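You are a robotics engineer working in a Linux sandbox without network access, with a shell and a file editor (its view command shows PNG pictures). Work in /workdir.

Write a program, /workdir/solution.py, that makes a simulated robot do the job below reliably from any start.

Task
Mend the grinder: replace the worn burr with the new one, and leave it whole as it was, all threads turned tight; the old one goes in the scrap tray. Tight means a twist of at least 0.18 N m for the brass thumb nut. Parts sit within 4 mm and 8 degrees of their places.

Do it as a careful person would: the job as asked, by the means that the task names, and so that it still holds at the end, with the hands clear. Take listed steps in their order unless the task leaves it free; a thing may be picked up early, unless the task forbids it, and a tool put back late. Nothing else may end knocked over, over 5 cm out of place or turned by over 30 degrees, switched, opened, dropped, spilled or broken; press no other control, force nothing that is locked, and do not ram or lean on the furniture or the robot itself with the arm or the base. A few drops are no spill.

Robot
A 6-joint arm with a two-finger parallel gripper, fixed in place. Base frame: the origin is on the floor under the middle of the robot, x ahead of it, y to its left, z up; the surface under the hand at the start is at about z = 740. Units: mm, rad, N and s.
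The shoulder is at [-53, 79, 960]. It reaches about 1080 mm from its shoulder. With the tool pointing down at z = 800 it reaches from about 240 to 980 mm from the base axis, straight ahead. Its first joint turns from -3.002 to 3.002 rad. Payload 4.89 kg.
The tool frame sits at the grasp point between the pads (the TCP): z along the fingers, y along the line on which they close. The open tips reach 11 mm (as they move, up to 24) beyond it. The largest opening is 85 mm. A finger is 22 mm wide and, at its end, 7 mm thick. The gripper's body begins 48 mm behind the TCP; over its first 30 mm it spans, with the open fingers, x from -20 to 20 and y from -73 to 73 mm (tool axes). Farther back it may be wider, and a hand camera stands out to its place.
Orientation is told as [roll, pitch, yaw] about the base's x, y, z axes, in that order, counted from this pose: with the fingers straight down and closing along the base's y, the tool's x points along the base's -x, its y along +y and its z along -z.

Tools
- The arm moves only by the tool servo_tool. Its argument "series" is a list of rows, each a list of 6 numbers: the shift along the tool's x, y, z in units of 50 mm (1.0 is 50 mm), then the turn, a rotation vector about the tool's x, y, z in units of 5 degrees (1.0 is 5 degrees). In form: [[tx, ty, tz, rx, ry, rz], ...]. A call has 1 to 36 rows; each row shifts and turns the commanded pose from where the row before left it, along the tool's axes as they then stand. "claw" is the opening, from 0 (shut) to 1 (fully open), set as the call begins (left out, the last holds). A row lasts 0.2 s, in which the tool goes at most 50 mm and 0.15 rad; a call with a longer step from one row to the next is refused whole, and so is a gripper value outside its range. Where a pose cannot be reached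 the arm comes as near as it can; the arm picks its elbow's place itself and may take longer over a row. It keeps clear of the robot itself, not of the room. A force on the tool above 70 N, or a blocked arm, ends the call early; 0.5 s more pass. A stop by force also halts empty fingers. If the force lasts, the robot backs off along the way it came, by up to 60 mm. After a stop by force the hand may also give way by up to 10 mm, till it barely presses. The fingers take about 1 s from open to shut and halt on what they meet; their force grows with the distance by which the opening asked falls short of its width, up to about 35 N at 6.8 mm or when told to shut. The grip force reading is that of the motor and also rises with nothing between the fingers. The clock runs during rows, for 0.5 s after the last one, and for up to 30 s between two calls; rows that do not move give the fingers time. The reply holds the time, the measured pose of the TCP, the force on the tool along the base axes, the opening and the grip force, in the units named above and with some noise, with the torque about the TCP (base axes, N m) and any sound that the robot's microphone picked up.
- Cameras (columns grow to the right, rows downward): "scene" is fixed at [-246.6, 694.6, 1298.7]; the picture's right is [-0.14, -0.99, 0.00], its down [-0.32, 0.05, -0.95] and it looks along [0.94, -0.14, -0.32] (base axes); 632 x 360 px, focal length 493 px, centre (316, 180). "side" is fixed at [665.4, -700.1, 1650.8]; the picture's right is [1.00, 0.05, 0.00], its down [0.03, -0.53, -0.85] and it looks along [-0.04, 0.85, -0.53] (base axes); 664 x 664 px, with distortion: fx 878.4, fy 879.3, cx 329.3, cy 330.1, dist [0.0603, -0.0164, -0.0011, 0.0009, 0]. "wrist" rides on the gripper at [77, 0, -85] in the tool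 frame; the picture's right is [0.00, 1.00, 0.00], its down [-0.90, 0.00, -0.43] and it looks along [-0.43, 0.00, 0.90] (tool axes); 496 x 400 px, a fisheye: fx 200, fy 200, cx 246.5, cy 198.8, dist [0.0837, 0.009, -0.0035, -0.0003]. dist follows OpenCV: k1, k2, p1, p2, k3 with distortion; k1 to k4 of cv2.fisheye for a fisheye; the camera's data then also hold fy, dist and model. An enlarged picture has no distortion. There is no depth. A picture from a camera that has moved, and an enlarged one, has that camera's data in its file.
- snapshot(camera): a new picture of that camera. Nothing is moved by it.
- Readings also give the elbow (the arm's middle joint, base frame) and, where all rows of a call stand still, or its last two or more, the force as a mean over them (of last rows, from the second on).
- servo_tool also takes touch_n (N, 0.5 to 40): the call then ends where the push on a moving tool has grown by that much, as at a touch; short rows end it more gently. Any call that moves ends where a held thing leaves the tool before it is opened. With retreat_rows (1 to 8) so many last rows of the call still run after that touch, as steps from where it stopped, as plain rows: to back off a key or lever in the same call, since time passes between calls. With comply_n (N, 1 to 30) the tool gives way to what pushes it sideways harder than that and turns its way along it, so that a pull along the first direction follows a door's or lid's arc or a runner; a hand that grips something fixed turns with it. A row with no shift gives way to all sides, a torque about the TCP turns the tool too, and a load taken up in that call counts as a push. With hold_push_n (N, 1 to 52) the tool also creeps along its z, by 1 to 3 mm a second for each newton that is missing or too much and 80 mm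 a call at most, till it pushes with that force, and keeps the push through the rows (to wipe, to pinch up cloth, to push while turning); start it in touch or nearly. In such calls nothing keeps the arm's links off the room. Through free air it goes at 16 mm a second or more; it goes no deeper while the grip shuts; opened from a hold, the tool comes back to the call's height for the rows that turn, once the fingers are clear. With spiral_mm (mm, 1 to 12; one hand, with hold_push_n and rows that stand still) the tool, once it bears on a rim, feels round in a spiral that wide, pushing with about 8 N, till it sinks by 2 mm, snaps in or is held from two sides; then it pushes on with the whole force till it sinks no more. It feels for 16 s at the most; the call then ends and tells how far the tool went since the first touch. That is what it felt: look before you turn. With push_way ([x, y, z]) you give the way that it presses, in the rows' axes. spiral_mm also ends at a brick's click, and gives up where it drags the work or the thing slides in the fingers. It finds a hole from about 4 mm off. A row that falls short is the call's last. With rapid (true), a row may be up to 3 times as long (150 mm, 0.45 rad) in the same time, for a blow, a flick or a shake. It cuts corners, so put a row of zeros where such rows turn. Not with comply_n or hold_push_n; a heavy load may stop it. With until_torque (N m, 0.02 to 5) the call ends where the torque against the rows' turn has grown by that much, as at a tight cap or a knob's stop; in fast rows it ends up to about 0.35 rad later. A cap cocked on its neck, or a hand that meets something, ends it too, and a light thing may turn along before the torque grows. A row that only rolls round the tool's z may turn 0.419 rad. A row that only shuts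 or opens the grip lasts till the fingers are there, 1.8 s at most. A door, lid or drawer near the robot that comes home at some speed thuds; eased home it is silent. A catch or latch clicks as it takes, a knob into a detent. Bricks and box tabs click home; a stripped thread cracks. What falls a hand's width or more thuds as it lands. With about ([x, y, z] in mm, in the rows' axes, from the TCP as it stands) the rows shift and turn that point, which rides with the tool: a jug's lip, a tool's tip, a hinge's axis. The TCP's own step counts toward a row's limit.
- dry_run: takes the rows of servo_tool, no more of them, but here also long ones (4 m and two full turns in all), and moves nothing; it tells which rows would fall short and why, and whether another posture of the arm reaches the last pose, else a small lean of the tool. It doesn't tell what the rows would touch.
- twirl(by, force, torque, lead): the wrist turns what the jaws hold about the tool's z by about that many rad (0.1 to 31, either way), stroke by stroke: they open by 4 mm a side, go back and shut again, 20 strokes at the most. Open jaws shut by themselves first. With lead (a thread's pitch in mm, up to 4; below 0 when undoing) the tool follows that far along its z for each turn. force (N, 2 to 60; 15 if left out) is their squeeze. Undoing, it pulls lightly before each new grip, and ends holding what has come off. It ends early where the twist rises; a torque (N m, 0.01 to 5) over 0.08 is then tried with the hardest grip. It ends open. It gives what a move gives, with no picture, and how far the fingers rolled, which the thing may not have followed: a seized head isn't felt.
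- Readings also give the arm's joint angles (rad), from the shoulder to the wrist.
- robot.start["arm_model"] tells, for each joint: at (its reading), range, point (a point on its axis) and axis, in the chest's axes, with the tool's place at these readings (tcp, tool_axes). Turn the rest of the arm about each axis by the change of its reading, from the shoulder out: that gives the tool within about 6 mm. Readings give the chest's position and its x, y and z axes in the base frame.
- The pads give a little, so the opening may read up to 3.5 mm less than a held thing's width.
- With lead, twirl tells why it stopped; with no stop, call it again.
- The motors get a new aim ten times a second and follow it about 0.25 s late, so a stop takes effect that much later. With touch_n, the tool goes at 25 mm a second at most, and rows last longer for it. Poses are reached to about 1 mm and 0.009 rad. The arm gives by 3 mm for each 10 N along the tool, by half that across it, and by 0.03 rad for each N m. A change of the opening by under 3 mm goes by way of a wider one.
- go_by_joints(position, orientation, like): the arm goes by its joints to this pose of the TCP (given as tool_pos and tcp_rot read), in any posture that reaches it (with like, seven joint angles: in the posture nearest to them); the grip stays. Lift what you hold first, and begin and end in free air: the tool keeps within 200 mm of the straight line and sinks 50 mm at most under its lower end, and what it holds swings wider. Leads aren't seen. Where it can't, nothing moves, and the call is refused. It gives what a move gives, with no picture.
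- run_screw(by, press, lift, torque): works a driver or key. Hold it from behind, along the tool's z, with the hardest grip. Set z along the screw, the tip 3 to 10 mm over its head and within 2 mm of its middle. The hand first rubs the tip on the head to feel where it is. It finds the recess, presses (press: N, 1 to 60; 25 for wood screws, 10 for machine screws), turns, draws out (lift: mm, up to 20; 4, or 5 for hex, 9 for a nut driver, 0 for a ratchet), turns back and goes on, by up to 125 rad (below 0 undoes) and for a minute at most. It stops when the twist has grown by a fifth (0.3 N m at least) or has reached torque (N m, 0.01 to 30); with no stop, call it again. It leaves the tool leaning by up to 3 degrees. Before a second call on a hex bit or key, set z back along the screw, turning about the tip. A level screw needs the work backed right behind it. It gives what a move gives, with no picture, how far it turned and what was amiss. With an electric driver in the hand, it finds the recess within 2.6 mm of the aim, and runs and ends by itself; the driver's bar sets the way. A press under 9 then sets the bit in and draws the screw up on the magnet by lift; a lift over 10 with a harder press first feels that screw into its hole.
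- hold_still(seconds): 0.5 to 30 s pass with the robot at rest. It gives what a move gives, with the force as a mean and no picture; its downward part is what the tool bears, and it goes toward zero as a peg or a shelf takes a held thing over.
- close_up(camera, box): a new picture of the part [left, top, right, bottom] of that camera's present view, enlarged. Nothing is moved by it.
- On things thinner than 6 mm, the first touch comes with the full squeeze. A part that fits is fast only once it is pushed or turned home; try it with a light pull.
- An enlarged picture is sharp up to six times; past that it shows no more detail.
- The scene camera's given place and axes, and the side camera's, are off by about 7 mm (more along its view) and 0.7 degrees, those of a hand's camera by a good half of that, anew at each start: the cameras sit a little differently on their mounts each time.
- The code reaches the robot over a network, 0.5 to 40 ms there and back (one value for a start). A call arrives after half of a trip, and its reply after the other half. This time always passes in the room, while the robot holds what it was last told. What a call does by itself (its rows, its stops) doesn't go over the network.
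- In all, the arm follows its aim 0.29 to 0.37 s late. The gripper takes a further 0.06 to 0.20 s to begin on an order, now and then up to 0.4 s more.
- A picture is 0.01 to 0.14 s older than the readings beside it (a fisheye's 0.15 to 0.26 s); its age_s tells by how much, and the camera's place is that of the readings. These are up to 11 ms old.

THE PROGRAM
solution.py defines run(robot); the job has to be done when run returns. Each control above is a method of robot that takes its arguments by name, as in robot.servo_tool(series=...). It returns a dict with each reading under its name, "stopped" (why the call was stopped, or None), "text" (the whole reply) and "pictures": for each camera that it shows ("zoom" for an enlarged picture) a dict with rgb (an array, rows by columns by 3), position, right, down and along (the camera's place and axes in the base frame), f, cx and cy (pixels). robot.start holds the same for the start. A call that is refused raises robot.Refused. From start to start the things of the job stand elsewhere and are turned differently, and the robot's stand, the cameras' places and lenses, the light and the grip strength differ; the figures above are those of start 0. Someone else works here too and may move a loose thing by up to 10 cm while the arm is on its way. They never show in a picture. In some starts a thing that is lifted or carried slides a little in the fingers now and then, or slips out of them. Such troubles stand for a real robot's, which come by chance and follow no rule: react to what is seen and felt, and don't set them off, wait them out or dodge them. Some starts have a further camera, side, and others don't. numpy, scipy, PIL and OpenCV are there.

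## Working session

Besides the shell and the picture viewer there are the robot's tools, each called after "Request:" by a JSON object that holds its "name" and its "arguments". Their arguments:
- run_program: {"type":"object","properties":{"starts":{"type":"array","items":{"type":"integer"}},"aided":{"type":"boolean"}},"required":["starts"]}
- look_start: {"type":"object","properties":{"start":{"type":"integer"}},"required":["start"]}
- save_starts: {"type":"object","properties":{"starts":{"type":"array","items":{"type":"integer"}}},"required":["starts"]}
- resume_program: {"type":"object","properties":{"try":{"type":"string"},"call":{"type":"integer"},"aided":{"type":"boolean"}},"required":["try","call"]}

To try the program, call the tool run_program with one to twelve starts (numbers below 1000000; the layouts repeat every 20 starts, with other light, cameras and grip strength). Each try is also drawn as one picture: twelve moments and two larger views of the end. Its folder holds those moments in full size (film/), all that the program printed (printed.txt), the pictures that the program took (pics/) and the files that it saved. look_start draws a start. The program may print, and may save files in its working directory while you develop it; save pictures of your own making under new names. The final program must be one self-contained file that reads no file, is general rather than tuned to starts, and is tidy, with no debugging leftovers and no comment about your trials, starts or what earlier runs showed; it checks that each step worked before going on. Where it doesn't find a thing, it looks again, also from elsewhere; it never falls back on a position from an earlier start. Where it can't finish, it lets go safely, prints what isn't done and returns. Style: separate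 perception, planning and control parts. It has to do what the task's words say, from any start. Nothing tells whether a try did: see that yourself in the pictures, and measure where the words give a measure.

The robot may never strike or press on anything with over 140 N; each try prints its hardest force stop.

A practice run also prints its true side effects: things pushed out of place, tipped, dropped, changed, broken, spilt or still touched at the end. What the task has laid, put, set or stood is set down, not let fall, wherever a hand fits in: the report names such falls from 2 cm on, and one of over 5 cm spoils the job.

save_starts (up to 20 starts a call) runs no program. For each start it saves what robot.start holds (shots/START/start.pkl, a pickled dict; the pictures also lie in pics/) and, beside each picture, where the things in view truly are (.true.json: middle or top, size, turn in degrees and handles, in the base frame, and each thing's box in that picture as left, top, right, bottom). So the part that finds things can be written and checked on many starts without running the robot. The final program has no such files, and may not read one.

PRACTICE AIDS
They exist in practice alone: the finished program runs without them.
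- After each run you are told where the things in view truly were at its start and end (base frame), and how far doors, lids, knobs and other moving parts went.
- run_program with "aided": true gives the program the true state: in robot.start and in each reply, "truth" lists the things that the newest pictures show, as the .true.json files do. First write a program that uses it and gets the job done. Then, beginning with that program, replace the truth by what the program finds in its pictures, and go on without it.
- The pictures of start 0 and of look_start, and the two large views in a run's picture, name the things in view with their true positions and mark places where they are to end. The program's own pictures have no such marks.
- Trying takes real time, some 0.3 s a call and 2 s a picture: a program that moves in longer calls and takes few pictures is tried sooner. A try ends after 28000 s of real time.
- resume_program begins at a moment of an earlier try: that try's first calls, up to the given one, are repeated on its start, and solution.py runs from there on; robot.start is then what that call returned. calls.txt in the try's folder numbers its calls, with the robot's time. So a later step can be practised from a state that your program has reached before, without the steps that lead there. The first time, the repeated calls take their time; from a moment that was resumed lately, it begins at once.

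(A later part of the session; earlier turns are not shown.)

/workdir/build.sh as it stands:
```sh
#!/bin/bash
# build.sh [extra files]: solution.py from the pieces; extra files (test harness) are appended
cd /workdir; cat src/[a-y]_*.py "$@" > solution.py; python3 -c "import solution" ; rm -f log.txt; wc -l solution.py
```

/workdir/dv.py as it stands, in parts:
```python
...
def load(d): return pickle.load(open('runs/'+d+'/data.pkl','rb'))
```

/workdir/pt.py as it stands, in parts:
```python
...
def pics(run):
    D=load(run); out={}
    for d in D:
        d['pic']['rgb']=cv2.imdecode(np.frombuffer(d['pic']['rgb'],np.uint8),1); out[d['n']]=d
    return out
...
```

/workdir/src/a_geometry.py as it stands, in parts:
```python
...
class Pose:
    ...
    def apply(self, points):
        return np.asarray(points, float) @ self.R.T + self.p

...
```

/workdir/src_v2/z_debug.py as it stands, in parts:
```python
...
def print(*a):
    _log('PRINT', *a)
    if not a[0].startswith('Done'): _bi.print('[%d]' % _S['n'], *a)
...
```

```bash
cd /workdir && cat src/h_looking.py src/i_job.py src/z_debug.py src/z_drop.py pt.py ed.py ev.sh calls.sh show.py
```

```text
# =============================================================================
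# Looking: takes the camera to where things are, and keeps the scene up to date
# =============================================================================

CLOSE_SLANT, HIGH_SLANT = 0.37, 0.12
ORBIT = (-2.2, -0.75, 0.75, 2.2)
# Yaw, pitch and roll of the tool, and its distance from the lid, for calibrating the camera.
CALIBRATION = [(0, 0, 0, 150), (1.5, 0, 0.3, 110), (1.5, 0, 0, 72), (0, -0.35, 0, 72), (0, 0, 0, 72),
               (-1.5, 0, 0, 72), (-1.5, 0.2, 0, 130)]
# How far short of the grinder and to its left the hand stands, and its lean, for a view of the table.
OVERVIEWS = [(260, 0, 0.25), (170, -230, 0.0), (170, 230, 0.3)]


class Lookout:
    def __init__(self, robot, hand, camera, planner, scene):
        self.robot, self.hand, self.camera, self.planner, self.scene = robot, hand, camera, planner, scene

    def get_bearings(self):
        """Finds the grinder, calibrates the camera on its lid, and finds what else is on the table."""
        scene = self.scene
        scene.grinder = self.find_grinder()
        scene.poses = {part: scene.seat(part) for part in [*COVERS, WORN_BURR]}
        self.calibrate()
        self.map_table()
        return self.locate(NEW_BURR)

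    def overview(self, target, short, aside, lean):
        outward = unit(target * FLAT)
        spot = outward * np.clip(apart(target, 0) - short, 350, 680) + aside * np.cross(UP, outward)
        tool = Pose(at_height(spot, self.scene.level + 420), reaching(target, 0, lean))
        self.hand.travel(self.planner.within_reach(tool))
        return self.camera.snapshot()

    def views(self, point, radius, distance):
        """Two enlarged views of a point from different sides."""
        views = []
        for tool in self.planner.vantage(point, distance, CLOSE_SLANT, (-30, 30)):
            self.hand.travel(tool)
            views.append(self.camera.zoom(point, radius))
        return views

    def orbit(self, point, radius, distance):
        """Enlarged views of a point from all round, as far as the arm gets there."""
        views = []
        for yaw in ORBIT:
            with suppress(Setback):
                self.hand.travel(self.planner.vantage(point, distance, CLOSE_SLANT, yaws=[yaw])[0])
                views.append(self.camera.zoom(point, radius))
        return views

    def grinder_guesses(self):
        level = self.scene.level
        if self.scene.grinder:
            yield self.scene.grinder.p
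        yield from spot_red_body([View(self.robot.snapshot(camera='scene')['pictures']['scene'])], level)
        yield from spot_red_body([self.camera.snapshot()], level)
        for way in bearing(self.hand.arm.pose.p) + np.array([0, 0.6, -0.6]):
            yield from spot_red_body([self.overview(600 * heading(way), 250, 0, 0.25)], level)

    def find_grinder(self):
        for guess in self.grinder_guesses():
            view = self.overview(guess, *OVERVIEWS[0])
            quality, pose = find_fixture(GRINDER_BODY, [view], guess, square(105, 5), 5, circle(48))
            if quality > 0.5:
                return pose
        raise Setback('the grinder is not to be seen')

    def calibrate(self):
        scene, views = self.scene, []
        middle = scene.seat(LID).apply(UP * 10)
        for yaw, pitch, roll, distance in CALIBRATION:
            R = reaching(middle, yaw) @ turn(EY * pitch) @ turn(-EX * roll)
            tool = Pose(middle - distance * R[:, 2], R)
            if self.planner.posture(tool) is not None:
                self.hand.travel(tool)
                views.append(self.camera.zoom(middle, 65))
        mount, lid = calibrate(views, scene.seat(LID), self.camera.mount)
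        if support(LID.shape, lid, views) < 0.5:
            raise Setback('the lid does not show clearly enough to calibrate the camera')
        self.camera.mount, scene.level = mount, lid.p[2] - LID.seat
        scene.move_grinder(Pose.level(at_height(lid.p, scene.level), scene.grinder.yaw))

    def map_table(self):
        scene = self.scene
        views = [self.overview(scene.grinder.p, *place) for place in OVERVIEWS]
        scene.table = TableMap(views, scene.grinder.p)
        scene.tray = find_on_table(TRAY, views, scene, 1, np.arange(0, 180, 10), 0.5) or scene.tray
        scene.card = find_on_table(CARD, views, scene, 3, span(80, 5), 0.4) or scene.card

    def look_round(self):
        """Finds anew all that stands on the table, but for the parts."""
        pose = self.find_grinder()
        if apart(pose.p, self.scene.grinder.p) > 5:
            self.scene.move_grinder(pose)
        self.map_table()

    def locate_tray(self):
        scene = self.scene
        for _ in range(3):
            if scene.tray:
                self.hand.travel(self.planner.vantage(scene.tray.p, 240, CLOSE_SLANT)[0])
                view = self.camera.zoom(scene.tray.p + UP * 25, 130)
                quality, pose = find_fixture(TRAY, [view], scene.tray.p, square(100, 4), 4, circle(36)[:18])
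                if quality > 0.45:
                    scene.tray = pose
                    return
            self.look_round()
        raise Setback('the scrap tray is not to be seen')

    def locate_top(self):
        """Looks at what the next part is to be fitted on."""
        scene = self.scene
        fitted = [part for part in [*COVERS, NEW_BURR] if part in scene.poses and scene.seated(part, scene.poses[part])]
        if fitted:
            return self.locate(fitted[0])
        for _ in range(3):
            views = self.views(scene.grinder.apply(UP * 125), 70, 190)
            quality, pose = find_fixture(GRINDER_TOP, views, scene.grinder.p, square(12, 1.5), 1.5, [scene.grinder.yaw])
            if quality > 0.4:
                if apart(pose.p, scene.grinder.p) > 0.8:
                    scene.move_grinder(pose)
                return scene.grinder
            self.look_round()
        raise Setback('the shaft is not to be seen')

    def sightings(self, part, centre):
        """Places round the centre where a high view shows something that may be the part."""
        try:
            self.hand.travel(self.planner.vantage(centre, 430, HIGH_SLANT)[0])
        except Setback:
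            return []
        return strange_spots(self.camera.zoom(centre, 260), self.scene, part)[:3]

    def tiles(self, near, spacing):
        """The centres of high views that cover the table, the nearest first."""
        centres = near + square(660, spacing)
        centres = centres[(self.scene.table.to_edge(centres) > 0) & (np.abs(apart(centres, 0) - 620) < 430)]
        return centres[np.argsort(apart(centres, near))]

    def likely_places(self, part):
        """Guessed poses of a part and how far off they may be, ever less likely."""
        scene = self.scene
        last = scene.poses.get(part, scene.grinder)
        near = at_height(part.middle(last), scene.level)

        def lying_at(point, reach):
            return attitudes(part, at_height(point, scene.floor(point)), last.yaw), reach

        def on_table(centres):
            for centre in centres:
                for spot in self.sightings(part, centre):
                    yield lying_at(spot, 14 + 0.4 * part.radius)

        def on_shaft():
            turns = np.arange(0, part.period, np.pi / 12) if part.keyed else [last.yaw - scene.seat(part).yaw]
            return [scene.seat(part) @ Pose.level(UP * rise, a)
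                    for rise in np.arange(0, part.entry + 3, 3) for a in turns], 6

        def on_grinder():
            for y, reach in ((0, 50), (-88, 44)):
                yield lying_at(scene.grinder.apply(EY * y), reach)

        if part not in scene.poses:
            yield from on_table(self.tiles(near, 330))
        else:
            yield [last], 12
            if apart(near, scene.grinder.p) < 60:
                yield on_shaft()
            yield from on_table([near])
            if apart(near, scene.grinder.p) < 200:
                yield from on_grinder()
        for spacing in (330, 220):
            self.look_round()
            yield on_shaft()
            yield from on_table(self.tiles(near, spacing))
            yield from on_grinder()
            yield lying_at(near, 30)
            if scene.tray:
                yield lying_at(scene.tray.p, 50)

    def locate(self, part):
        """Finds a part from close by, wherever it has got to, and returns its pose."""
        scene = self.scene
        for guesses, reach in self.likely_places(part):
            middle = np.mean([part.middle(guess) for guess in guesses], axis=0)
            depth = np.ptp([guess.p[2] for guess in guesses if guess.tilt < 0.1] or [0])
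            try:
                views = self.views(middle, 1.25 * part.radius + reach + 0.3 * depth,
                                   140 + 0.3 * part.radius + (part.height + depth) / 2)
            except Setback:
                continue
            quality, pose = find_part(part, guesses, views, scene, reach)
            if quality > part.proof:
                if scene.seated(part, pose) and apart(pose.p, scene.grinder.p) > part.play:
                    scene.move_grinder(Pose(at_height(pose.p, scene.level), scene.grinder.R))
                scene.poses[part] = scene.corrected(part, pose)
                return scene.poses[part]
        raise Stuck(f'the {part.name} is not to be seen')


# =============================================================================
# The job
# =============================================================================

ATTEMPTS = 12


class Job:
    def __init__(self, robot):
        self.robot, self.scene, self.arm = robot, Scene(), Arm(robot)
        camera = Camera(robot, self.arm, self.scene)
        self.planner = Planner(self.scene, Kinematics(robot.start))
        self.hand = Hand(self.arm, camera, self.planner, self.scene)
        self.lookout = Lookout(robot, self.hand, camera, self.planner, self.scene)
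        self.fallen = set()
        self.tight = self.shaken = False

    def steps(self):
        """(what the step is, an attempt at it that tells whether it is done), in order."""
        return ([('look the table over', self.lookout.get_bearings)]
                + [(f'take off the {part.name}', partial(self.attempt, part, self.is_parked, self.park))
                   for part in COVERS]
                + [('put the worn burr in the scrap tray', partial(self.attempt, WORN_BURR, self.is_scrapped, self.scrap))]
                + [(f'fit the {part.name}', partial(self.attempt, part, self.is_fitted, self.fit))
                   for part in [NEW_BURR, *COVERS[::-1]]])

    def achieve(self, attempt):
        for _ in range(ATTEMPTS):
            try:
                if attempt():
                    return
            except (Setback, self.robot.Refused) as trouble:
                print(f'Trying again: {trouble}.')
                self.shaken = True
                self.let_go(trouble)
        raise Stuck(f'{ATTEMPTS} attempts have failed')

    def attempt(self, part, done, act):
        """Looks at the part, and acts on it unless the look shows that the step is done."""
        pose = self.lookout.locate(part)
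        if done(part, pose):
            return True
        act(part, pose)
        return False

    def pick(self, part, *choices):
        """Takes and lifts the part for the first of these goals that it can be brought to."""
        for goals in choices:
            tool = self.planner.pickup(part, goals)
            if tool:
                break
        else:
            raise Setback(f'there is no clear way to take the {part.name}')
        self.hand.take(part, tool)
        self.fallen.discard(part)
        if self.hand.lift():
            return goals
        if part is NUT:
            self.tight = False
            if self.hand.unscrew():
                return goals
        self.hand.release()
        return None

    def rests(self, part, pose):
        """Goals on the free table: upright, or failing that, less tilted than the part is now."""
        spots = self.planner.free_spots(part, pose.p)
        return [rest_goals(part, spots, tilt) for tilt in np.radians(part.rests)
                if tilt == 0 or tilt < pose.tilt - 0.5]

    def park(self, part, pose):
        if part.keyed and self.scene.seated(part, pose):
            self.scene.turns.setdefault(part, wrap(pose.yaw - self.scene.grinder.yaw, part.period))
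        goals = self.pick(part, *self.rests(part, pose))
        if goals:
            self.hand.set_down(goals)

    def is_parked(self, part, pose):
        return self.scene.on_table(part, pose) and pose.tilt < 0.1 and not self.scene.in_tray(pose.p)

    def scrap(self, part, pose):
        if self.scene.tray is None:
            self.lookout.locate_tray()
        tilt = part.nearest_rest(pose)
        if self.pick(part, rest_goals(part, self.planner.tray_spots(), tilt)):
            self.lookout.locate_tray()
            self.hand.set_down(rest_goals(part, self.planner.tray_spots(), tilt))

    def is_scrapped(self, part, pose):
        if not self.scene.on_table(part, pose):
            return False
        self.lookout.locate_tray()
        if not self.scene.in_tray(part.middle(pose)) or part in self.fallen:
            return False
        self.lookout.locate_top()
        return True

    def fit(self, part, pose):
        goals = seat_goals(self.scene, part)
        if self.shaken and self.scene.on_table(part, pose):
            self.lookout.locate_top()
            self.shaken = False
        elif pose.tilt > 0.6:
            self.park(part, pose)
        elif part is NUT:
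            self.fit_nut(pose, goals)
        elif self.pick(part, goals):
            self.hand.insert(goals)

    def fit_nut(self, pose, goals):
        """Starts the nut on its thread, or if it is on it already, screws it tight."""
        if self.tight or not self.scene.on_axis(NUT, pose):
            if self.pick(NUT, goals):
                self.hand.start_thread(goals)
            return
        tool = self.planner.pickup(NUT, goals)
        if tool is None:
            raise Setback('there is no clear way to take the thumb nut')
        self.hand.take(NUT, tool)
        self.fallen.discard(NUT)
        if self.hand.lift():
            self.hand.start_thread(goals)
        else:
            self.tight = self.hand.tighten()
            self.hand.release()

    def is_fitted(self, part, pose):
        return (self.scene.seated(part, pose) and not self.scene.twisted(part, pose)
                and part not in self.fallen and (part is not NUT or self.tight))

    def let_go(self, trouble):
        """Frees the hand after a setback, without letting anything fall."""
        hand, part = self.hand, self.hand.held
        if part is None:
            return
        if not isinstance(trouble, Dropped):
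            try:
                if hand.lift():
                    pose = hand.held_pose()
                    hand.set_down(rest_goals(part, self.planner.free_spots(part, pose.p), part.nearest_rest(pose)))
                    return
            except Dropped as loss:
                trouble = loss
            except (Setback, self.robot.Refused):
                self.arm.probe(self.scene.level, 4)
        if isinstance(trouble, Dropped):
            self.fallen.add(part)
        hand.release()

    def withdraw(self):
        """Takes the empty hand up and back, clear of the work."""
        here = self.arm.pose.p
        tool = Pose(at_height(450 * unit(here * FLAT), self.scene.level + 420), reaching(here))
        try:
            self.hand.travel(self.planner.within_reach(tool))
        except (Setback, self.robot.Refused) as trouble:
            print(f'The hand is not fully withdrawn: {trouble}.')


def run(robot):
    job = Job(robot)
    steps = job.steps()
    try:
        while steps:
            job.achieve(steps[0][1])
            print(f'Done: {steps.pop(0)[0]}.')
    except (Stuck, Setback, robot.Refused) as trouble:
        print(f'Stopped: {trouble}. Not done: {"; ".join(name for name, _ in steps)}.')
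        job.let_go(trouble)
    job.withdraw()


# ---------------------------------------------------------------- test harness (not in the final program)
import pickle as _pk, time as _tm, traceback as _tb, builtins as _bi
np.set_printoptions(precision=2, suppress=True, linewidth=250)
_LOG = open('log.txt', 'w'); _DATA = []; _S = dict(n=0, t=0, truth={}, job=None, cpu=_tm.process_time())
_NAMES = {'lid': 'grinder lid', 'hopper': 'grinder hopper', 'thumb nut': 'brass thumb nut', 'auger': 'bean auger'}
def _log(*a): _bi.print('[%d %.0f]' % (_S['n'], _S['t']), *a, file=_LOG, flush=True)
def print(*a):
    _log('PRINT', *a)
    if not a[0].startswith('Done'): _bi.print('[%d]' % _S['n'], *a)
_SKIP = ('time_s', 'tool_pos', 'tcp_rot', 'contact_force', 'ft_torque', 'width', 'grasp_force', 'joint angles', 'elbow', 'chest position', 'chest axes', "joints allow a turn about the tool's z of", 'mean force')
class _Proxy:
    def __init__(s, r): s._r = r; s.start = r.start; s.Refused = r.Refused
    def __getattr__(s, name):
        def call(**kw):
            cpu = _tm.process_time() - _S['cpu']
            r = getattr(s._r, name)(**kw); _S['n'] += 1; _S['t'] = r.get('time_s', _S['t']); _S['cpu'] = _tm.process_time()
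            for t in r.get('truth') or []: _S['truth'][t['name']] = dict(t, n=_S['n'])
            k = {a: (len(b) if a == 'series' else round(b, 2) if isinstance(b, float) else b) for a, b in kw.items()}
            if 'tool_pos' in r:
                arm = _S['job'].arm
                extra = [l[:170] for l in r['text'].split('\n') if l.split(':')[0] not in _SKIP]
                _log('  .', name, k, 'p', r['tool_pos'], 'e', np.array(r['tool_pos']) - arm.aim.p, 'r', r['tcp_rot'], 'F', r.get('mean force', r['contact_force']), 'T', r['ft_torque'], 'w', r['width'], r['grasp_force'], 'q7', r['joint angles'][-1], extra or '', 'cpu %.1f' % cpu if cpu > 2 else '')
            else:
                _log('  .', name, k, 'cpu %.1f' % cpu if cpu > 2 else '')
                j = _S['job']; pic = dict(list(r['pictures'].values())[0])
                pic['rgb'] = cv2.imencode('.png', np.asarray(pic['rgb']))[1].tobytes()
                m = j.hand.camera.mount
                _DATA.append(dict(n=_S['n'], tag=name, pic=pic, p=j.arm.pose.p, R=j.arm.pose.R, w=j.arm.width, mount=(m.p, m.R), truth=r.get('truth'), scene=_scene(j.scene)))
            return r
        return call
def _scene(s):
    f = lambda p: p and (p.p, p.R)
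    return dict(level=s.level, grinder=f(s.grinder), tray=f(s.tray), card=f(s.card), poses={k.name: f(v) for k, v in s.poses.items()}, warmth=s.table and s.table.warmth)
def _ps(p): return p and '%s yaw %.1f tilt %.1f' % (p.p, np.degrees(p.yaw), np.degrees(p.tilt))
def _err(part, pose):
    t = _S['truth'].get(_NAMES.get(part.name, part.name))
    if not t or pose is None or 'centre' not in t: return ''
    return 'ERR %s true yaw %s tilt %s (@%d)' % (part.middle(pose) - t['centre'], t.get('yaw'), t.get('tilt'), t['n'])
def _wrap(owner, name, show):
    f = owner[name] if isinstance(owner, dict) else getattr(owner, name)
    def g(*a, **k):
        r = f(*a, **k); _log(name.upper(), show(r, *a, **k)); return r
    owner.__setitem__(name, g) if isinstance(owner, dict) else setattr(owner, name, g)
_G = globals()
_wrap(_G, 'find_part', lambda r, part, g, v, s, reach: '%s n%d v%d reach %.0f q %.2f %s %s' % (part.name, len(g), len(v), reach, r[0], _ps(r[1]), _err(part, r[1])))
_wrap(_G, 'find_in_hand', lambda r, part, pose, v: '%s q %.2f slid %s tipped %.1f spin %.1f %s' % (part.name, r[0], (r[1].p - pose.p) @ v.tool.R, np.degrees(angle(r[1].axis, pose.axis)), np.degrees(wrap(r[1].yaw - pose.yaw)), _err(part, r[1])))
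_wrap(_G, 'find_fixture', lambda r, shape, *a: '%s q %.2f %s' % ([k for k in ('TRAY', 'CARD', 'GRINDER_BODY', 'GRINDER_TOP') if _G[k] is shape][0], r[0], _ps(r[1])))
_wrap(_G, 'calibrate', lambda r, v, *a: 'mount %s lid %s q %.2f %s' % (r[0].p, r[1].p, support(LID.shape, r[1], v), _err(LID, r[1])))
_wrap(_G, 'strange_spots', lambda r, *a: [s[:2].round() for s in r])
_wrap(Hand, 'bring', lambda r, h, *a: '%s height %.1f' % (h.held.name, r))
_wrap(Planner, 'pickup', lambda r, pl, part, g: '%s %s' % (part.name, _ps(r)))
_wrap(Scene, 'move_grinder', lambda r, s, p: _ps(p))
_init = Job.__init__
def _job_init(self, robot): _init(self, robot); _S['job'] = self
Job.__init__ = _job_init
_main = run
def run(robot):
    try: _main(_Proxy(robot))
    except Exception:
        _log(_tb.format_exc()); _bi.print('CRASH', _tb.format_exc()[-300:])
    finally: _pk.dump(_DATA, open('data.pkl', 'wb'))


# ---------------------------------------------------------------- drop harness (not in the final program)
_D = dict(p=0.5, left=None, most=7, n=0, rng=None, only=None, far=0.6)
_take, _follow = Hand.take, Arm.follow
def _take2(self, part, tool):
    _D['left'] = None
    pose = self.scene.poses[part]
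    _take(self, part, tool)
    if _D['rng'] is None: _D['rng'] = np.random.default_rng(int(abs(self.camera.mount.p[0]) * 1e5) + _D.get('seed', 0))
    r = _D['rng']
    if pose.tilt < 0.3 and _D['n'] < _D['most'] and r.random() < _D['p'] and (not _D['only'] or part.name in _D['only']):
        _D['left'] = r.uniform(60, 260) if r.random() < _D['far'] else r.uniform(30, 60)
def _follow2(self, poses, rest=2, **o):
    hand = _S['job'].hand; poses = list(poses)
    if hand.held and _D['left'] is not None and poses:
        last = self.aim
        for k, pose in enumerate(poses):
            _D['left'] -= np.linalg.norm(pose.p - last.p); last = pose
            if _D['left'] < 0:
                _follow(self, poses[:k + 1], 0, **o)
                if self.stopped: _D['left'] = 30; return
                _D['left'] = None; _D['n'] += 1
                hp = hand.held_pose()
                _log('DROP', hand.held.name, 'foot %.0f over table, in grinder frame' % (hp.p[2] - hand.scene.level), hand.scene.grinder.local(hp.p))
                self._read(self.robot.servo_tool(series=[STILL] * 3, claw=min(85, self.width + 16) / 85))
                raise Dropped('dropped by the harness')
    _follow(self, poses, rest, **o)
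Hand.take, Arm.follow = _take2, _follow2
import pickle,sys,time,glob
for f in sorted(glob.glob('/workdir/src/[a-y]_*.py')): exec(compile(open(f).read(),f,'exec'))
from dv import *
np.set_printoptions(precision=2,suppress=True,linewidth=200)
def draw(view,shape,pose,col=(0,255,0),im=None):
    im=view.rgb.copy() if im is None else im
    p,t=shape.edges(pose,view)
    for u in view.project(pose.apply(p)):
        if np.abs(u).max()<5000: cv2.circle(im,tuple(np.rint(u*16).astype(int)),16,col,-1,cv2.LINE_AA,4)
    return im
def tr(d,n): return [t for t in d['truth'] if t['name']==n][0]
a_=np.radians(25.5); NOM=Pose((76.8,0,-84.4),np.array([[0,1,0],[-np.cos(a_),0,-np.sin(a_)],[-np.sin(a_),0,np.cos(a_)]]).T)
def mk(d,mount=NOM):
    T=Pose(d['p'],d['R']); return View(d['pic'],T,mount,hand_blocks(T,d['w']))
PARTS={p.name:p for p in [*COVERS,WORN_BURR,NEW_BURR]}
def pics(run):
    D=load(run); out={}
    for d in D:
        d['pic']['rgb']=cv2.imdecode(np.frombuffer(d['pic']['rgb'],np.uint8),1); out[d['n']]=d
    return out
def vw(d): return mk(d,Pose(*d['mount']))
def sc(d):
    s=d['scene']; S=Scene(); S.level=s['level']
    for k in('grinder','tray','card'): setattr(S,k,s[k] and Pose(*s[k]))
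    S.poses={PARTS[k]:Pose(*v) for k,v in s['poses'].items()}
    S.table=type('T',(),dict(warmth=s['warmth'],to_edge=staticmethod(lambda p:np.full(p.shape[:-1],100))))
    return S
def sub(f,a,b):
    f='/workdir/src/'+f; s=open(f).read(); assert s.count(a)==1,(f,a,s.count(a)); open(f,'w').write(s.replace(a,b))
def between(f,a,b,new):
    f='/workdir/src/'+f; s=open(f).read(); i=s.index(a); j=s.index(b,i) if b else len(s); open(f,'w').write(s[:i]+new+s[j:])
#!/bin/bash
# ev.sh run from to : events only
awk -v a=$2 -v b=$3 '{n=substr($1,2)+0; if (n>=a && n<=b) print}' runs/$1/log.txt | grep -v "^\[[0-9 ]*\]   \." | sed 's/  */ /g; s/ true yaw/ ty/; s/FIND_//' | cut -c1-${4:-170}
#!/bin/bash
# calls.sh run from to
awk -v a=$2 -v b=$3 '{n=substr($1,2)+0; if (n>=a && n<=b) print}' runs/$1/log.txt | sed "s/  */ /g; s/\. servo_tool //; s/'series': //; s/'//g; s/ r \[[^]]*\]//; s/; the commanded pose.*//; s/ q7 [-0-9.]*//" | cut -c1-${4:-230}
from pt import *
# show.py size run:n,n,n run:n ...
ims=[];L=[]
for a in sys.argv[2:]:
    run,ns=a.split(':'); D=pics(run)
    for n in ns.split(','):
        ks=[k for k in D if int(n.split('-')[0])<=k<=int(n.split('-')[-1])]
        for k in ks: ims.append(D[k]['pic']['rgb']); L.append('%s %d'%(run,k))
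size=int(sys.argv[1]); sheet(ims,min(len(ims),1500//size),size=size,labels=L,gamma=0.8)
```

```bash
cd /workdir && cat dv.py | head -40; python3 - <<'E'
import pickle,glob
for f in sorted(glob.glob('runs/02[23]_start*/samples.pkl')):
    for s in pickle.load(open(f,'rb')):
        t=s['truth']; print(f.split('/')[1],s['part'],s['n0'],s['n1'],s['n2'],t and ([round(x) for x in t['centre']],t.get('tilt')))
E
```

```text
import numpy as np, cv2, pickle
def sheet(ims,n,size=330,out='/tmp/m.png',gamma=0.7,labels=None):
    T=[]
    for k,i in enumerate(ims):
        i=np.asarray(i)
        if i.ndim==2: i=np.dstack([i]*3)
        s=size/max(i.shape[:2]); i=cv2.resize(np.clip(i,0,255).astype('uint8'),None,fx=s,fy=s,interpolation=cv2.INTER_AREA)
        t=np.zeros((size,size,3),'uint8'); t[:i.shape[0],:i.shape[1]]=(255*(i[:size,:size]/255.)**gamma)
        if labels: cv2.putText(t,str(labels[k]),(2,12),0,0.42,(0,255,0),1)
        T.append(t)
    while len(T)%n: T.append(T[0]*0)
    cv2.imwrite(out,np.vstack([np.hstack(T[i:i+n]) for i in range(0,len(T),n)])[...,::-1])
def load(d): return pickle.load(open('runs/'+d+'/data.pkl','rb'))
022_start0 hopper 57 58 67 ([795, 373, 782], 180)
022_start0 ring carrier 78 79 88 ([685, 335, 760], 172)
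022_start11 ring carrier 78 79 88 ([584, 502, 900], 43)
022_start13 ring carrier 80 81 90 ([769, 273, 757], 180)
022_start14 ring carrier 78 79 88 ([682, 13, 764], 156)
022_start2 hopper 61 62 71 ([524, 216, 782], 68)
022_start2 ring carrier 82 83 92 ([706, -32, 887], 49)
022_start4 ring carrier 76 77 86 ([676, 450, 901], 50)
022_start6 ring carrier 78 79 88 ([620, 450, 901], 35)
022_start9 lid 40 41 50 ([552, 436, 979], 0)
023_start0 worn burr 216 217 226 ([787, 430, 752], 180)
023_start0 new burr 238 239 248 ([709, 463, 872], 16)
023_start11 thumb nut 127 128 138 ([593, 449, 871], 180)
023_start13 thumb nut 155 156 165 ([857, 347, 753], 90)
023_start13 auger 176 177 186 ([633, 439, 861], 90)
023_start14 thumb nut 136 137 145 ([678, -258, 747], 180)
023_start14 auger 156 157 166 ([658, -194, 863], 59)
023_start15 worn burr 175 176 185 ([593, 387, 870], 123)
023_start18 auger 155 156 164 ([693, -158, 746], 0)
023_start18 worn burr 176 177 186 ([616, -18, 876], 0)
023_start2 worn burr 168 169 178 ([686, -13, 870], 128)
023_start3 auger 146 147 156 ([647, 392, 870], 0)
023_start4 thumb nut 151 152 152 ([162, -90, 8], 178)
023_start4 auger 163 164 172 ([763, 511, 746], 0)
023_start4 worn burr 184 185 194 ([659, 307, 757], 90)
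023_start4 new burr 206 207 216 ([629, 428, 869], 125)
023_start6 auger 146 147 156 ([591, 465, 863], 58)
023_start9 thumb nut 127 128 138 ([547, 393, 857], 0)
```

```bash
cd /workdir && cat /tmp/exp.py 2>/dev/null | head -70; python3 - <<'E'
import pickle,glob
from pt import *
for f in ['023_start6','022_start6']:
    D=pics(f); s=pickle.load(open('runs/%s/samples.pkl'%f,'rb'))[0]
    print(s,[ (k,D[k]['tag']) for k in D if s['n0']-14<k<=s['n2']])
E
```

```text
def _main(robot):
    """collect orbit views of dropped parts"""
    job = Job(robot); S = job.scene; L = job.lookout; H = job.hand
    L.get_bearings(); samples = []
    rng = np.random.default_rng(int(abs(H.camera.mount.p[0]) * 1e5))
    first = rng.choice([3, 4, 5])
    for k, part in enumerate([*COVERS, WORN_BURR, NEW_BURR]):
        if k < first:
            job.achieve(partial(job.attempt, part, job.is_parked, job.park)); continue
        for _ in range(5):
            pose = L.locate(part)
            if job.pick(part, *job.rests(part, pose)): break
        if part is NEW_BURR: H.travel(job.planner.delivery(part, H.grip, seat_goals(S, part)).shifted(UP * 58))
        r = rng.uniform(4, 85); way = rng.uniform(0, 6.28)
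        start = job.arm.aim
        out = start.shifted(heading(way) * 150)
        outline = np.vstack([hand_points(30)[0], part.solid(H.grip).points(12)])
        z = job.planner.route(start, out, outline)[0].p[2] + rng.uniform(0, 8)
        top = Pose(at_height(start.p, z), start.R)
        job.arm.move(paced([start, top], 15) + paced([top, top.shifted(heading(way) * r)], 15))
        hp = H.held_pose(); _log('DROP', part.name, S.grinder.local(hp.p))
        job.arm._read(robot.servo_tool(series=[STILL] * 5, claw=min(85, job.arm.width + 16) / 85))
        H.held = None; S.missing = part
        n0 = _S['n']
        L.orbit(S.grinder.apply((0, -20, 90)), 140 + 0.6 * part.radius, 360)
        t = _S['truth'].get(_NAMES.get(part.name, part.name))
        if t is None or t['n'] <= n0:
            robot.snapshot(camera='scene'); t = _S['truth'].get(_NAMES.get(part.name, part.name))
        c = np.array(t['centre'], float); n1 = _S['n']
        L.orbit(c, 1.5 * part.radius + 15, 200)
        t = _S['truth'].get(_NAMES.get(part.name, part.name)); c = np.array(t['centre'], float)
        samples.append(dict(part=part.name, n0=n0, n1=n1, n2=_S['n'], truth=t))
        _bi.print(part.name, 'r %.0f' % r, S.grinder.local(c).round(), 'tilt', t['tilt'])
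        _pk.dump(samples, open('samples.pkl', 'wb'))
        S.missing = None
        if c[2] > S.level + 100: break
        R = turn(EX * np.radians(t['tilt'])); S.poses[part] = Pose(c - R @ UP * part.height / 2, R)
{'part': 'auger', 'n0': 146, 'n1': 147, 'n2': 156, 'truth': {'name': 'bean auger', 'centre': [591.0, 465.0, 863.0], 'size': [23.0, 23.0, 12.0], 'yaw': -111.0, 'tilt': 58, 'foot_top_z': [849.0, 877.0], 'n': 156}} [(133, 'close_up'), (135, 'close_up'), (137, 'close_up'), (139, 'close_up'), (147, 'snapshot'), (150, 'close_up'), (152, 'close_up'), (154, 'close_up'), (156, 'close_up')]
{'part': 'ring carrier', 'n0': 78, 'n1': 79, 'n2': 88, 'truth': {'name': 'ring carrier', 'centre': [620.0, 450.0, 901.0], 'size': [100.0, 90.0, 35.0], 'yaw': -38.0, 'tilt': 35, 'foot_top_z': [849.0, 954.0], 'n': 88}} [(65, 'close_up'), (67, 'close_up'), (69, 'close_up'), (71, 'close_up'), (79, 'snapshot'), (82, 'close_up'), (84, 'close_up'), (86, 'close_up'), (88, 'close_up')]
```

```bash
cd /workdir && python3 - <<'E'
s=open('/tmp/exp.py').read()
s=s.replace("first = rng.choice([3, 4, 5])","first = rng.choice([0, 1, 2, 3, 3, 3, 4, 4, 5])")
s=s.replace("S.grinder.apply((0, -20, 90))","S.grinder.apply((0, -20, 106))")
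s=s.replace("r = rng.uniform(4, 85);","r = rng.uniform(2, 70);")
open('/workdir/exp_orbit.py','w').write(s)
E
./build.sh src/z_debug.py exp_orbit.py
```

```text
1853 solution.py
```

Request:
{"name": "run_program", "arguments": {"starts": [100,101,102,103,104,105,106,107,108,109,110,111], "aided": true}}

```text
start 100: the program ran to its end; ended at 606 s after 172 calls; force stops 0; side effects: none; picture: runs/024_start100/film.png
truly, at the start (base frame, mm): new burr middle [573.0, 485.0, 752.0], turned -158.0 degrees; ring carrier middle [689.0, 456.0, 874.0], turned -45.0 degrees; hopper gasket middle [689.0, 456.0, 874.0], turned -45.0 degrees; grinder hopper middle [689.0, 456.0, 922.0], turned -45.0 degrees; grinder lid middle [689.0, 456.0, 972.0], turned -45.0 degrees; scrap tray top [944.0, 286.0, 744.0], turned -45.0 degrees
truly, at the end (base frame, mm): new burr middle [573.0, 485.0, 752.0], turned -158.0 degrees; bean auger middle [689.0, 485.0, 861.0], turned 2.0 degrees; ring carrier middle [549.0, 656.0, 757.0], turned -45.0 degrees; hopper gasket middle [549.0, 656.0, 757.0], turned -45.0 degrees; grinder hopper middle [529.0, 277.0, 782.0], turned -75.0 degrees; grinder lid middle [710.0, 236.0, 754.0], turned -75.0 degrees; brass thumb nut middle [817.0, 636.0, 753.0], turned 119.0 degrees; worn burr middle [689.0, 456.0, 867.0], turned -45.0 degrees; scrap tray top [944.0, 286.0, 744.0], turned -45.0 degrees; coffee grinder middle [669.0, 435.0, 821.0], turned -45.0 degrees; grinder leaflet middle [703.0, 850.0, 873.0], turned -48.0 degrees; scrap tray middle [944.0, 286.0, 754.0], turned -45.0 degrees
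thumb nut r 59 [-38. 217.  14.] tilt 90
auger r 27 [-21.  20. 122.] tilt 90

start 101: the program ran to its end; ended at 706 s after 212 calls; force stops 0; side effects: none; picture: runs/024_start101/film.png
truly, at the start (base frame, mm): new burr middle [403.0, 489.0, 752.0], turned -35.0 degrees; ring carrier middle [583.0, 421.0, 874.0], turned -45.0 degrees; hopper gasket middle [583.0, 421.0, 874.0], turned -45.0 degrees; grinder hopper middle [583.0, 421.0, 922.0], turned -45.0 degrees; grinder lid middle [583.0, 421.0, 972.0], turned -45.0 degrees; scrap tray top [838.0, 251.0, 744.0], turned -45.0 degrees
truly, at the end (base frame, mm): new burr middle [403.0, 489.0, 752.0], turned -35.0 degrees; bean auger middle [591.0, 394.0, 869.0], turned 142.0 degrees; ring carrier middle [284.0, 361.0, 757.0], turned -45.0 degrees; hopper gasket middle [284.0, 361.0, 757.0], turned -44.0 degrees; grinder hopper middle [403.0, 260.0, 782.0], turned -75.0 degrees; grinder lid middle [644.0, 220.0, 754.0], turned -74.0 degrees; brass thumb nut middle [703.0, 340.0, 747.0], turned -179.0 degrees; worn burr middle [583.0, 421.0, 867.0], turned -45.0 degrees; scrap tray top [838.0, 251.0, 744.0], turned -45.0 degrees; coffee grinder middle [562.0, 400.0, 821.0], turned -45.0 degrees; scrap tray middle [838.0, 251.0, 754.0], turned -45.0 degrees; grinder leaflet middle [551.0, 792.0, 873.0], turned -27.0 degrees
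auger r 5 [ 25. -13. 129.] tilt 128

start 102: the program ran to its end; ended at 648 s after 195 calls; force stops 0; side effects: none; picture: runs/024_start102/film.png
truly, at the start (base frame, mm): new burr middle [770.0, 105.0, 752.0], turned 81.0 degrees; ring carrier middle [660.0, -15.0, 874.0], turned -90.0 degrees; hopper gasket middle [660.0, -15.0, 874.0], turned -90.0 degrees; grinder hopper middle [660.0, -15.0, 922.0], turned -90.0 degrees; grinder lid middle [660.0, -15.0, 972.0], turned -90.0 degrees; scrap tray top [720.0, -315.0, 744.0], turned -90.0 degrees
truly, at the end (base frame, mm): new burr middle [770.0, 105.0, 752.0], turned 81.0 degrees; bean auger middle [582.0, 85.0, 751.0], turned -10.0 degrees; ring carrier middle [820.0, -155.0, 757.0], turned -105.0 degrees; hopper gasket middle [820.0, -155.0, 757.0], turned -105.0 degrees; grinder hopper middle [559.0, -195.0, 782.0], turned -105.0 degrees; grinder lid middle [600.0, 165.0, 754.0], turned -75.0 degrees; brass thumb nut middle [679.0, -156.0, 747.0], turned 112.0 degrees; worn burr middle [644.0, -29.0, 872.0], turned -77.0 degrees; scrap tray top [720.0, -315.0, 744.0], turned -90.0 degrees; coffee grinder middle [630.0, -15.0, 821.0], turned -90.0 degrees; scrap tray middle [720.0, -315.0, 754.0], turned -90.0 degrees; grinder leaflet middle [952.0, 176.0, 873.0], turned -94.0 degrees
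auger r 67 [-100.  -79.   12.] tilt 90
worn burr r 32 [ 14. -16. 133.] tilt 17

start 103: the program ran to its end; ended at 664 s after 193 calls; force stops 0; side effects: none; picture: runs/024_start103/film.png
truly, at the start (base frame, mm): new burr middle [594.0, 451.0, 752.0], turned 86.0 degrees; ring carrier middle [654.0, 350.0, 874.0], turned -45.0 degrees; hopper gasket middle [654.0, 350.0, 874.0], turned -45.0 degrees; grinder hopper middle [654.0, 350.0, 922.0], turned -45.0 degrees; grinder lid middle [654.0, 350.0, 972.0], turned -45.0 degrees; scrap tray top [909.0, 180.0, 744.0], turned -45.0 degrees; coffee grinder middle [633.0, 329.0, 821.0], turned -45.0 degrees
truly, at the end (base frame, mm): new burr middle [594.0, 451.0, 752.0], turned 86.0 degrees; bean auger middle [650.0, 380.0, 866.0], turned -46.0 degrees; ring carrier middle [719.0, 455.0, 766.0], turned -19.0 degrees; hopper gasket middle [717.0, 459.0, 761.0], turned -19.0 degrees; grinder hopper middle [435.0, 369.0, 782.0], turned -31.0 degrees; grinder lid middle [715.0, 150.0, 754.0], turned -62.0 degrees; brass thumb nut middle [598.0, 417.0, 753.0], turned 152.0 degrees; worn burr middle [654.0, 350.0, 867.0], turned -45.0 degrees; scrap tray top [909.0, 180.0, 744.0], turned -45.0 degrees; coffee grinder middle [633.0, 329.0, 821.0], turned -45.0 degrees; grinder leaflet middle [618.0, 684.0, 873.0], turned -41.0 degrees; scrap tray middle [909.0, 180.0, 754.0], turned -45.0 degrees
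ring carrier r 49 [-25. 121.  26.] tilt 141
thumb nut r 53 [-87.   9.  13.] tilt 90
auger r 11 [-24.  18. 126.] tilt 29

start 104: the program ran to its end; ended at 623 s after 181 calls; force stops 0; side effects: none; picture: runs/024_start104/film.png
truly, at the start (base frame, mm): new burr middle [472.0, 385.0, 752.0], turned -171.0 degrees; ring carrier middle [654.0, 421.0, 874.0], turned -45.0 degrees; hopper gasket middle [654.0, 421.0, 874.0], turned -45.0 degrees; grinder hopper middle [654.0, 421.0, 922.0], turned -45.0 degrees; grinder lid middle [654.0, 421.0, 972.0], turned -45.0 degrees; scrap tray top [909.0, 251.0, 744.0], turned -45.0 degrees
truly, at the end (base frame, mm): new burr middle [472.0, 385.0, 752.0], turned -171.0 degrees; bean auger middle [681.0, 408.0, 863.0], turned -77.0 degrees; ring carrier middle [535.0, 221.0, 757.0], turned -75.0 degrees; hopper gasket middle [535.0, 221.0, 757.0], turned -75.0 degrees; grinder hopper middle [694.0, 201.0, 782.0], turned -61.0 degrees; grinder lid middle [514.0, 562.0, 754.0], turned -46.0 degrees; brass thumb nut middle [504.0, 653.0, 753.0], turned 18.0 degrees; worn burr middle [654.0, 421.0, 867.0], turned -45.0 degrees; scrap tray top [909.0, 251.0, 744.0], turned -45.0 degrees; coffee grinder middle [633.0, 400.0, 821.0], turned -45.0 degrees; scrap tray middle [909.0, 251.0, 754.0], turned -45.0 degrees
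thumb nut r 48 [-270.   60.   13.] tilt 90
auger r 10 [ 28.   9. 123.] tilt 54

start 105: the program ran to its end; ended at 556 s after 146 calls; force stops 0; side effects: mill hopper on the floor; picture: runs/024_start105/film.png
truly, at the start (base frame, mm): new burr middle [-13.0, 498.0, 752.0], turned 72.0 degrees; ring carrier middle [165.0, 660.0, 874.0], turned 0.0 degrees; hopper gasket middle [165.0, 660.0, 874.0], turned 0.0 degrees; grinder hopper middle [165.0, 660.0, 922.0], turned 0.0 degrees; grinder lid middle [165.0, 660.0, 972.0], turned 0.0 degrees; scrap tray top [465.0, 720.0, 744.0], turned 0.0 degrees
truly, at the end (base frame, mm): new burr middle [-13.0, 498.0, 752.0], turned 72.0 degrees; bean auger middle [165.0, 660.0, 885.0], turned 0.0 degrees; ring carrier middle [7.0, 707.0, 763.0], turned 95.0 degrees; hopper gasket middle [3.0, 706.0, 752.0], turned 110.0 degrees; grinder hopper middle [289.0, 157.0, 42.0], turned -44.0 degrees; grinder lid middle [-57.0, 680.0, 754.0], turned 29.0 degrees; brass thumb nut middle [178.0, 682.0, 863.0], turned 156.0 degrees; worn burr middle [165.0, 659.0, 867.0], turned 0.0 degrees; scrap tray top [465.0, 720.0, 744.0], turned 0.0 degrees; coffee grinder middle [165.0, 630.0, 821.0], turned 0.0 degrees; grinder leaflet middle [-70.0, 906.0, 873.0], turned 12.0 degrees; scrap tray middle [465.0, 720.0, 754.0], turned 0.0 degrees
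hopper r 25 [ 127. -502. -698.] tilt 68
ring carrier r 55 [-158.   46.   23.] tilt 162
CRASH ns)
    ~~~~~~~~~~~^^^^^^^^^^^^^^^^^^
  File "solution.py", line 1180, in follow
    self._send(rows, **options)
    ~~~~~~~~~~^^^^^^^^^^^^^^^^^
  File "solution.py", line 1166, in _send
    raise Dropped('the part slipped out of the fingers')
<run_path>.Dropped: the part slipped out of the fingers

start 106: the program ran to its end; ended at 601 s after 174 calls; force stops 0; side effects: none; picture: runs/024_start106/film.png
truly, at the start (base frame, mm): new burr middle [522.0, 527.0, 752.0], turned -90.0 degrees; ring carrier middle [619.0, 456.0, 874.0], turned -45.0 degrees; hopper gasket middle [619.0, 456.0, 874.0], turned -45.0 degrees; grinder hopper middle [619.0, 456.0, 922.0], turned -45.0 degrees; grinder lid middle [619.0, 456.0, 972.0], turned -45.0 degrees; scrap tray top [873.0, 287.0, 744.0], turned -45.0 degrees
truly, at the end (base frame, mm): new burr middle [522.0, 529.0, 752.0], turned -91.0 degrees; bean auger middle [597.0, 440.0, 862.0], turned -42.0 degrees; ring carrier middle [358.0, 456.0, 757.0], turned -45.0 degrees; hopper gasket middle [359.0, 457.0, 757.0], turned -46.0 degrees; grinder hopper middle [439.0, 296.0, 782.0], turned -47.0 degrees; grinder lid middle [658.0, 236.0, 754.0], turned -76.0 degrees; brass thumb nut middle [490.0, 533.0, 747.0], turned -51.0 degrees; worn burr middle [619.0, 456.0, 867.0], turned -45.0 degrees; scrap tray top [873.0, 287.0, 744.0], turned -45.0 degrees; coffee grinder middle [598.0, 435.0, 821.0], turned -45.0 degrees; scrap tray middle [873.0, 287.0, 754.0], turned -45.0 degrees; grinder leaflet middle [546.0, 828.0, 873.0], turned -63.0 degrees
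thumb nut r 46 [-145.  -36.    7.] tilt 0
auger r 20 [ -4. -26. 122.] tilt 107

start 107: the program ran to its end; ended at 600 s after 171 calls; force stops 0; side effects: none; picture: runs/024_start107/film.png
truly, at the start (base frame, mm): new burr middle [274.0, 518.0, 752.0], turned 108.0 degrees; ring carrier middle [619.0, 527.0, 874.0], turned -45.0 degrees; hopper gasket middle [619.0, 527.0, 874.0], turned -45.0 degrees; grinder hopper middle [619.0, 527.0, 922.0], turned -45.0 degrees; grinder lid middle [619.0, 527.0, 972.0], turned -45.0 degrees; scrap tray top [873.0, 357.0, 744.0], turned -45.0 degrees
truly, at the end (base frame, mm): new burr middle [274.0, 518.0, 752.0], turned 108.0 degrees; bean auger middle [656.0, 521.0, 870.0], turned -60.0 degrees; ring carrier middle [458.0, 367.0, 757.0], turned -45.0 degrees; hopper gasket middle [459.0, 367.0, 757.0], turned -45.0 degrees; grinder hopper middle [674.0, 328.0, 782.0], turned -69.0 degrees; grinder lid middle [550.0, 683.0, 754.0], turned -15.0 degrees; brass thumb nut middle [418.0, 527.0, 747.0], turned 53.0 degrees; worn burr middle [619.0, 527.0, 867.0], turned -45.0 degrees; scrap tray top [873.0, 357.0, 744.0], turned -45.0 degrees; coffee grinder middle [598.0, 506.0, 821.0], turned -45.0 degrees; scrap tray middle [873.0, 357.0, 754.0], turned -45.0 degrees; grinder leaflet middle [635.0, 890.0, 873.0], turned -52.0 degrees
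auger r 39 [ 30.  22. 130.] tilt 0

start 108: the program ran to its end; ended at 622 s after 183 calls; force stops 0; side effects: none; picture: runs/024_start108/film.png
truly, at the start (base frame, mm): new burr middle [516.0, 215.0, 752.0], turned 1.0 degrees; ring carrier middle [654.0, 350.0, 874.0], turned -45.0 degrees; hopper gasket middle [654.0, 350.0, 874.0], turned -45.0 degrees; grinder hopper middle [654.0, 350.0, 922.0], turned -45.0 degrees; grinder lid middle [654.0, 350.0, 972.0], turned -45.0 degrees; scrap tray top [909.0, 180.0, 744.0], turned -45.0 degrees
truly, at the end (base frame, mm): new burr middle [516.0, 215.0, 752.0], turned 1.0 degrees; bean auger middle [637.0, 327.0, 862.0], turned 17.0 degrees; ring carrier middle [393.0, 347.0, 757.0], turned -30.0 degrees; hopper gasket middle [393.0, 347.0, 757.0], turned -30.0 degrees; grinder hopper middle [734.0, 170.0, 782.0], turned -60.0 degrees; grinder lid middle [514.0, 469.0, 754.0], turned -31.0 degrees; brass thumb nut middle [770.0, 320.0, 747.0], turned 4.0 degrees; worn burr middle [654.0, 350.0, 867.0], turned -45.0 degrees; scrap tray top [909.0, 180.0, 744.0], turned -45.0 degrees; coffee grinder middle [633.0, 329.0, 821.0], turned -45.0 degrees; scrap tray middle [909.0, 180.0, 754.0], turned -45.0 degrees; grinder leaflet middle [616.0, 731.0, 873.0], turned -34.0 degrees
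thumb nut r 54 [104.  60.   7.] tilt 180
auger r 35 [  4. -29. 122.] tilt 123

start 109: the program ran to its end; ended at 614 s after 172 calls; force stops 0; side effects: none; picture: runs/024_start109/film.png
truly, at the start (base frame, mm): new burr middle [331.0, 313.0, 752.0], turned 107.0 degrees; ring carrier middle [548.0, 456.0, 874.0], turned -45.0 degrees; hopper gasket middle [548.0, 456.0, 874.0], turned -45.0 degrees; grinder hopper middle [548.0, 456.0, 922.0], turned -45.0 degrees; grinder lid middle [548.0, 456.0, 972.0], turned -45.0 degrees; scrap tray top [803.0, 287.0, 744.0], turned -45.0 degrees
truly, at the end (base frame, mm): new burr middle [331.0, 313.0, 752.0], turned 107.0 degrees; bean auger middle [547.0, 456.0, 885.0], turned -44.0 degrees; ring carrier middle [268.0, 477.0, 757.0], turned -15.0 degrees; hopper gasket middle [268.0, 477.0, 757.0], turned -15.0 degrees; grinder hopper middle [588.0, 236.0, 782.0], turned -76.0 degrees; grinder lid middle [408.0, 575.0, 754.0], turned -16.0 degrees; brass thumb nut middle [576.0, 447.0, 867.0], turned -137.0 degrees; worn burr middle [547.0, 456.0, 867.0], turned -44.0 degrees; scrap tray top [803.0, 287.0, 744.0], turned -45.0 degrees; coffee grinder middle [527.0, 435.0, 821.0], turned -45.0 degrees; scrap tray middle [803.0, 287.0, 754.0], turned -45.0 degrees
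thumb nut r 31 [ 27.  13. 127.] tilt 0

start 110: the program ran to its end; ended at 539 s after 146 calls; force stops 0; side effects: none; picture: runs/024_start110/film.png
truly, at the start (base frame, mm): new burr middle [292.0, 376.0, 752.0], turned 147.0 degrees; ring carrier middle [548.0, 456.0, 874.0], turned -45.0 degrees; hopper gasket middle [548.0, 456.0, 874.0], turned -45.0 degrees; grinder hopper middle [548.0, 456.0, 922.0], turned -45.0 degrees; grinder lid middle [548.0, 456.0, 972.0], turned -45.0 degrees; scrap tray top [803.0, 286.0, 744.0], turned -45.0 degrees
truly, at the end (base frame, mm): new burr middle [292.0, 376.0, 752.0], turned 147.0 degrees; bean auger middle [548.0, 456.0, 885.0], turned -45.0 degrees; ring carrier middle [427.0, 255.0, 757.0], turned -45.0 degrees; hopper gasket middle [427.0, 255.0, 757.0], turned -45.0 degrees; grinder hopper middle [608.0, 256.0, 782.0], turned -75.0 degrees; grinder lid middle [408.0, 576.0, 754.0], turned -15.0 degrees; brass thumb nut middle [577.0, 447.0, 869.0], turned 88.0 degrees; worn burr middle [548.0, 456.0, 867.0], turned -45.0 degrees; scrap tray top [803.0, 286.0, 744.0], turned -45.0 degrees; coffee grinder middle [527.0, 435.0, 821.0], turned -45.0 degrees; scrap tray middle [803.0, 286.0, 754.0], turned -45.0 degrees; grinder leaflet middle [548.0, 824.0, 873.0], turned -36.0 degrees
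thumb nut r 10 [ 27.  14. 129.] tilt 156

start 111: the program ran to its end; ended at 563 s after 163 calls; force stops 0; side effects: none; picture: runs/024_start111/film.png
truly, at the start (base frame, mm): new burr middle [302.0, 560.0, 752.0], turned 135.0 degrees; ring carrier middle [583.0, 491.0, 874.0], turned -45.0 degrees; hopper gasket middle [583.0, 491.0, 874.0], turned -45.0 degrees; grinder hopper middle [583.0, 491.0, 922.0], turned -45.0 degrees; grinder lid middle [583.0, 491.0, 972.0], turned -45.0 degrees; scrap tray top [838.0, 322.0, 744.0], turned -45.0 degrees
truly, at the end (base frame, mm): new burr middle [302.0, 560.0, 752.0], turned 135.0 degrees; bean auger middle [542.0, 505.0, 870.0], turned -64.0 degrees; ring carrier middle [503.0, 191.0, 757.0], turned -75.0 degrees; hopper gasket middle [503.0, 191.0, 757.0], turned -75.0 degrees; grinder hopper middle [403.0, 331.0, 782.0], turned -46.0 degrees; grinder lid middle [644.0, 291.0, 754.0], turned -76.0 degrees; brass thumb nut middle [463.0, 572.0, 747.0], turned 24.0 degrees; worn burr middle [583.0, 491.0, 867.0], turned -45.0 degrees; scrap tray top [838.0, 322.0, 744.0], turned -45.0 degrees; coffee grinder middle [563.0, 471.0, 821.0], turned -45.0 degrees; grinder leaflet middle [423.0, 849.0, 873.0], turned -36.0 degrees; scrap tray middle [838.0, 322.0, 754.0], turned -45.0 degrees
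auger r 44 [-39. -19. 131.] tilt 0
```

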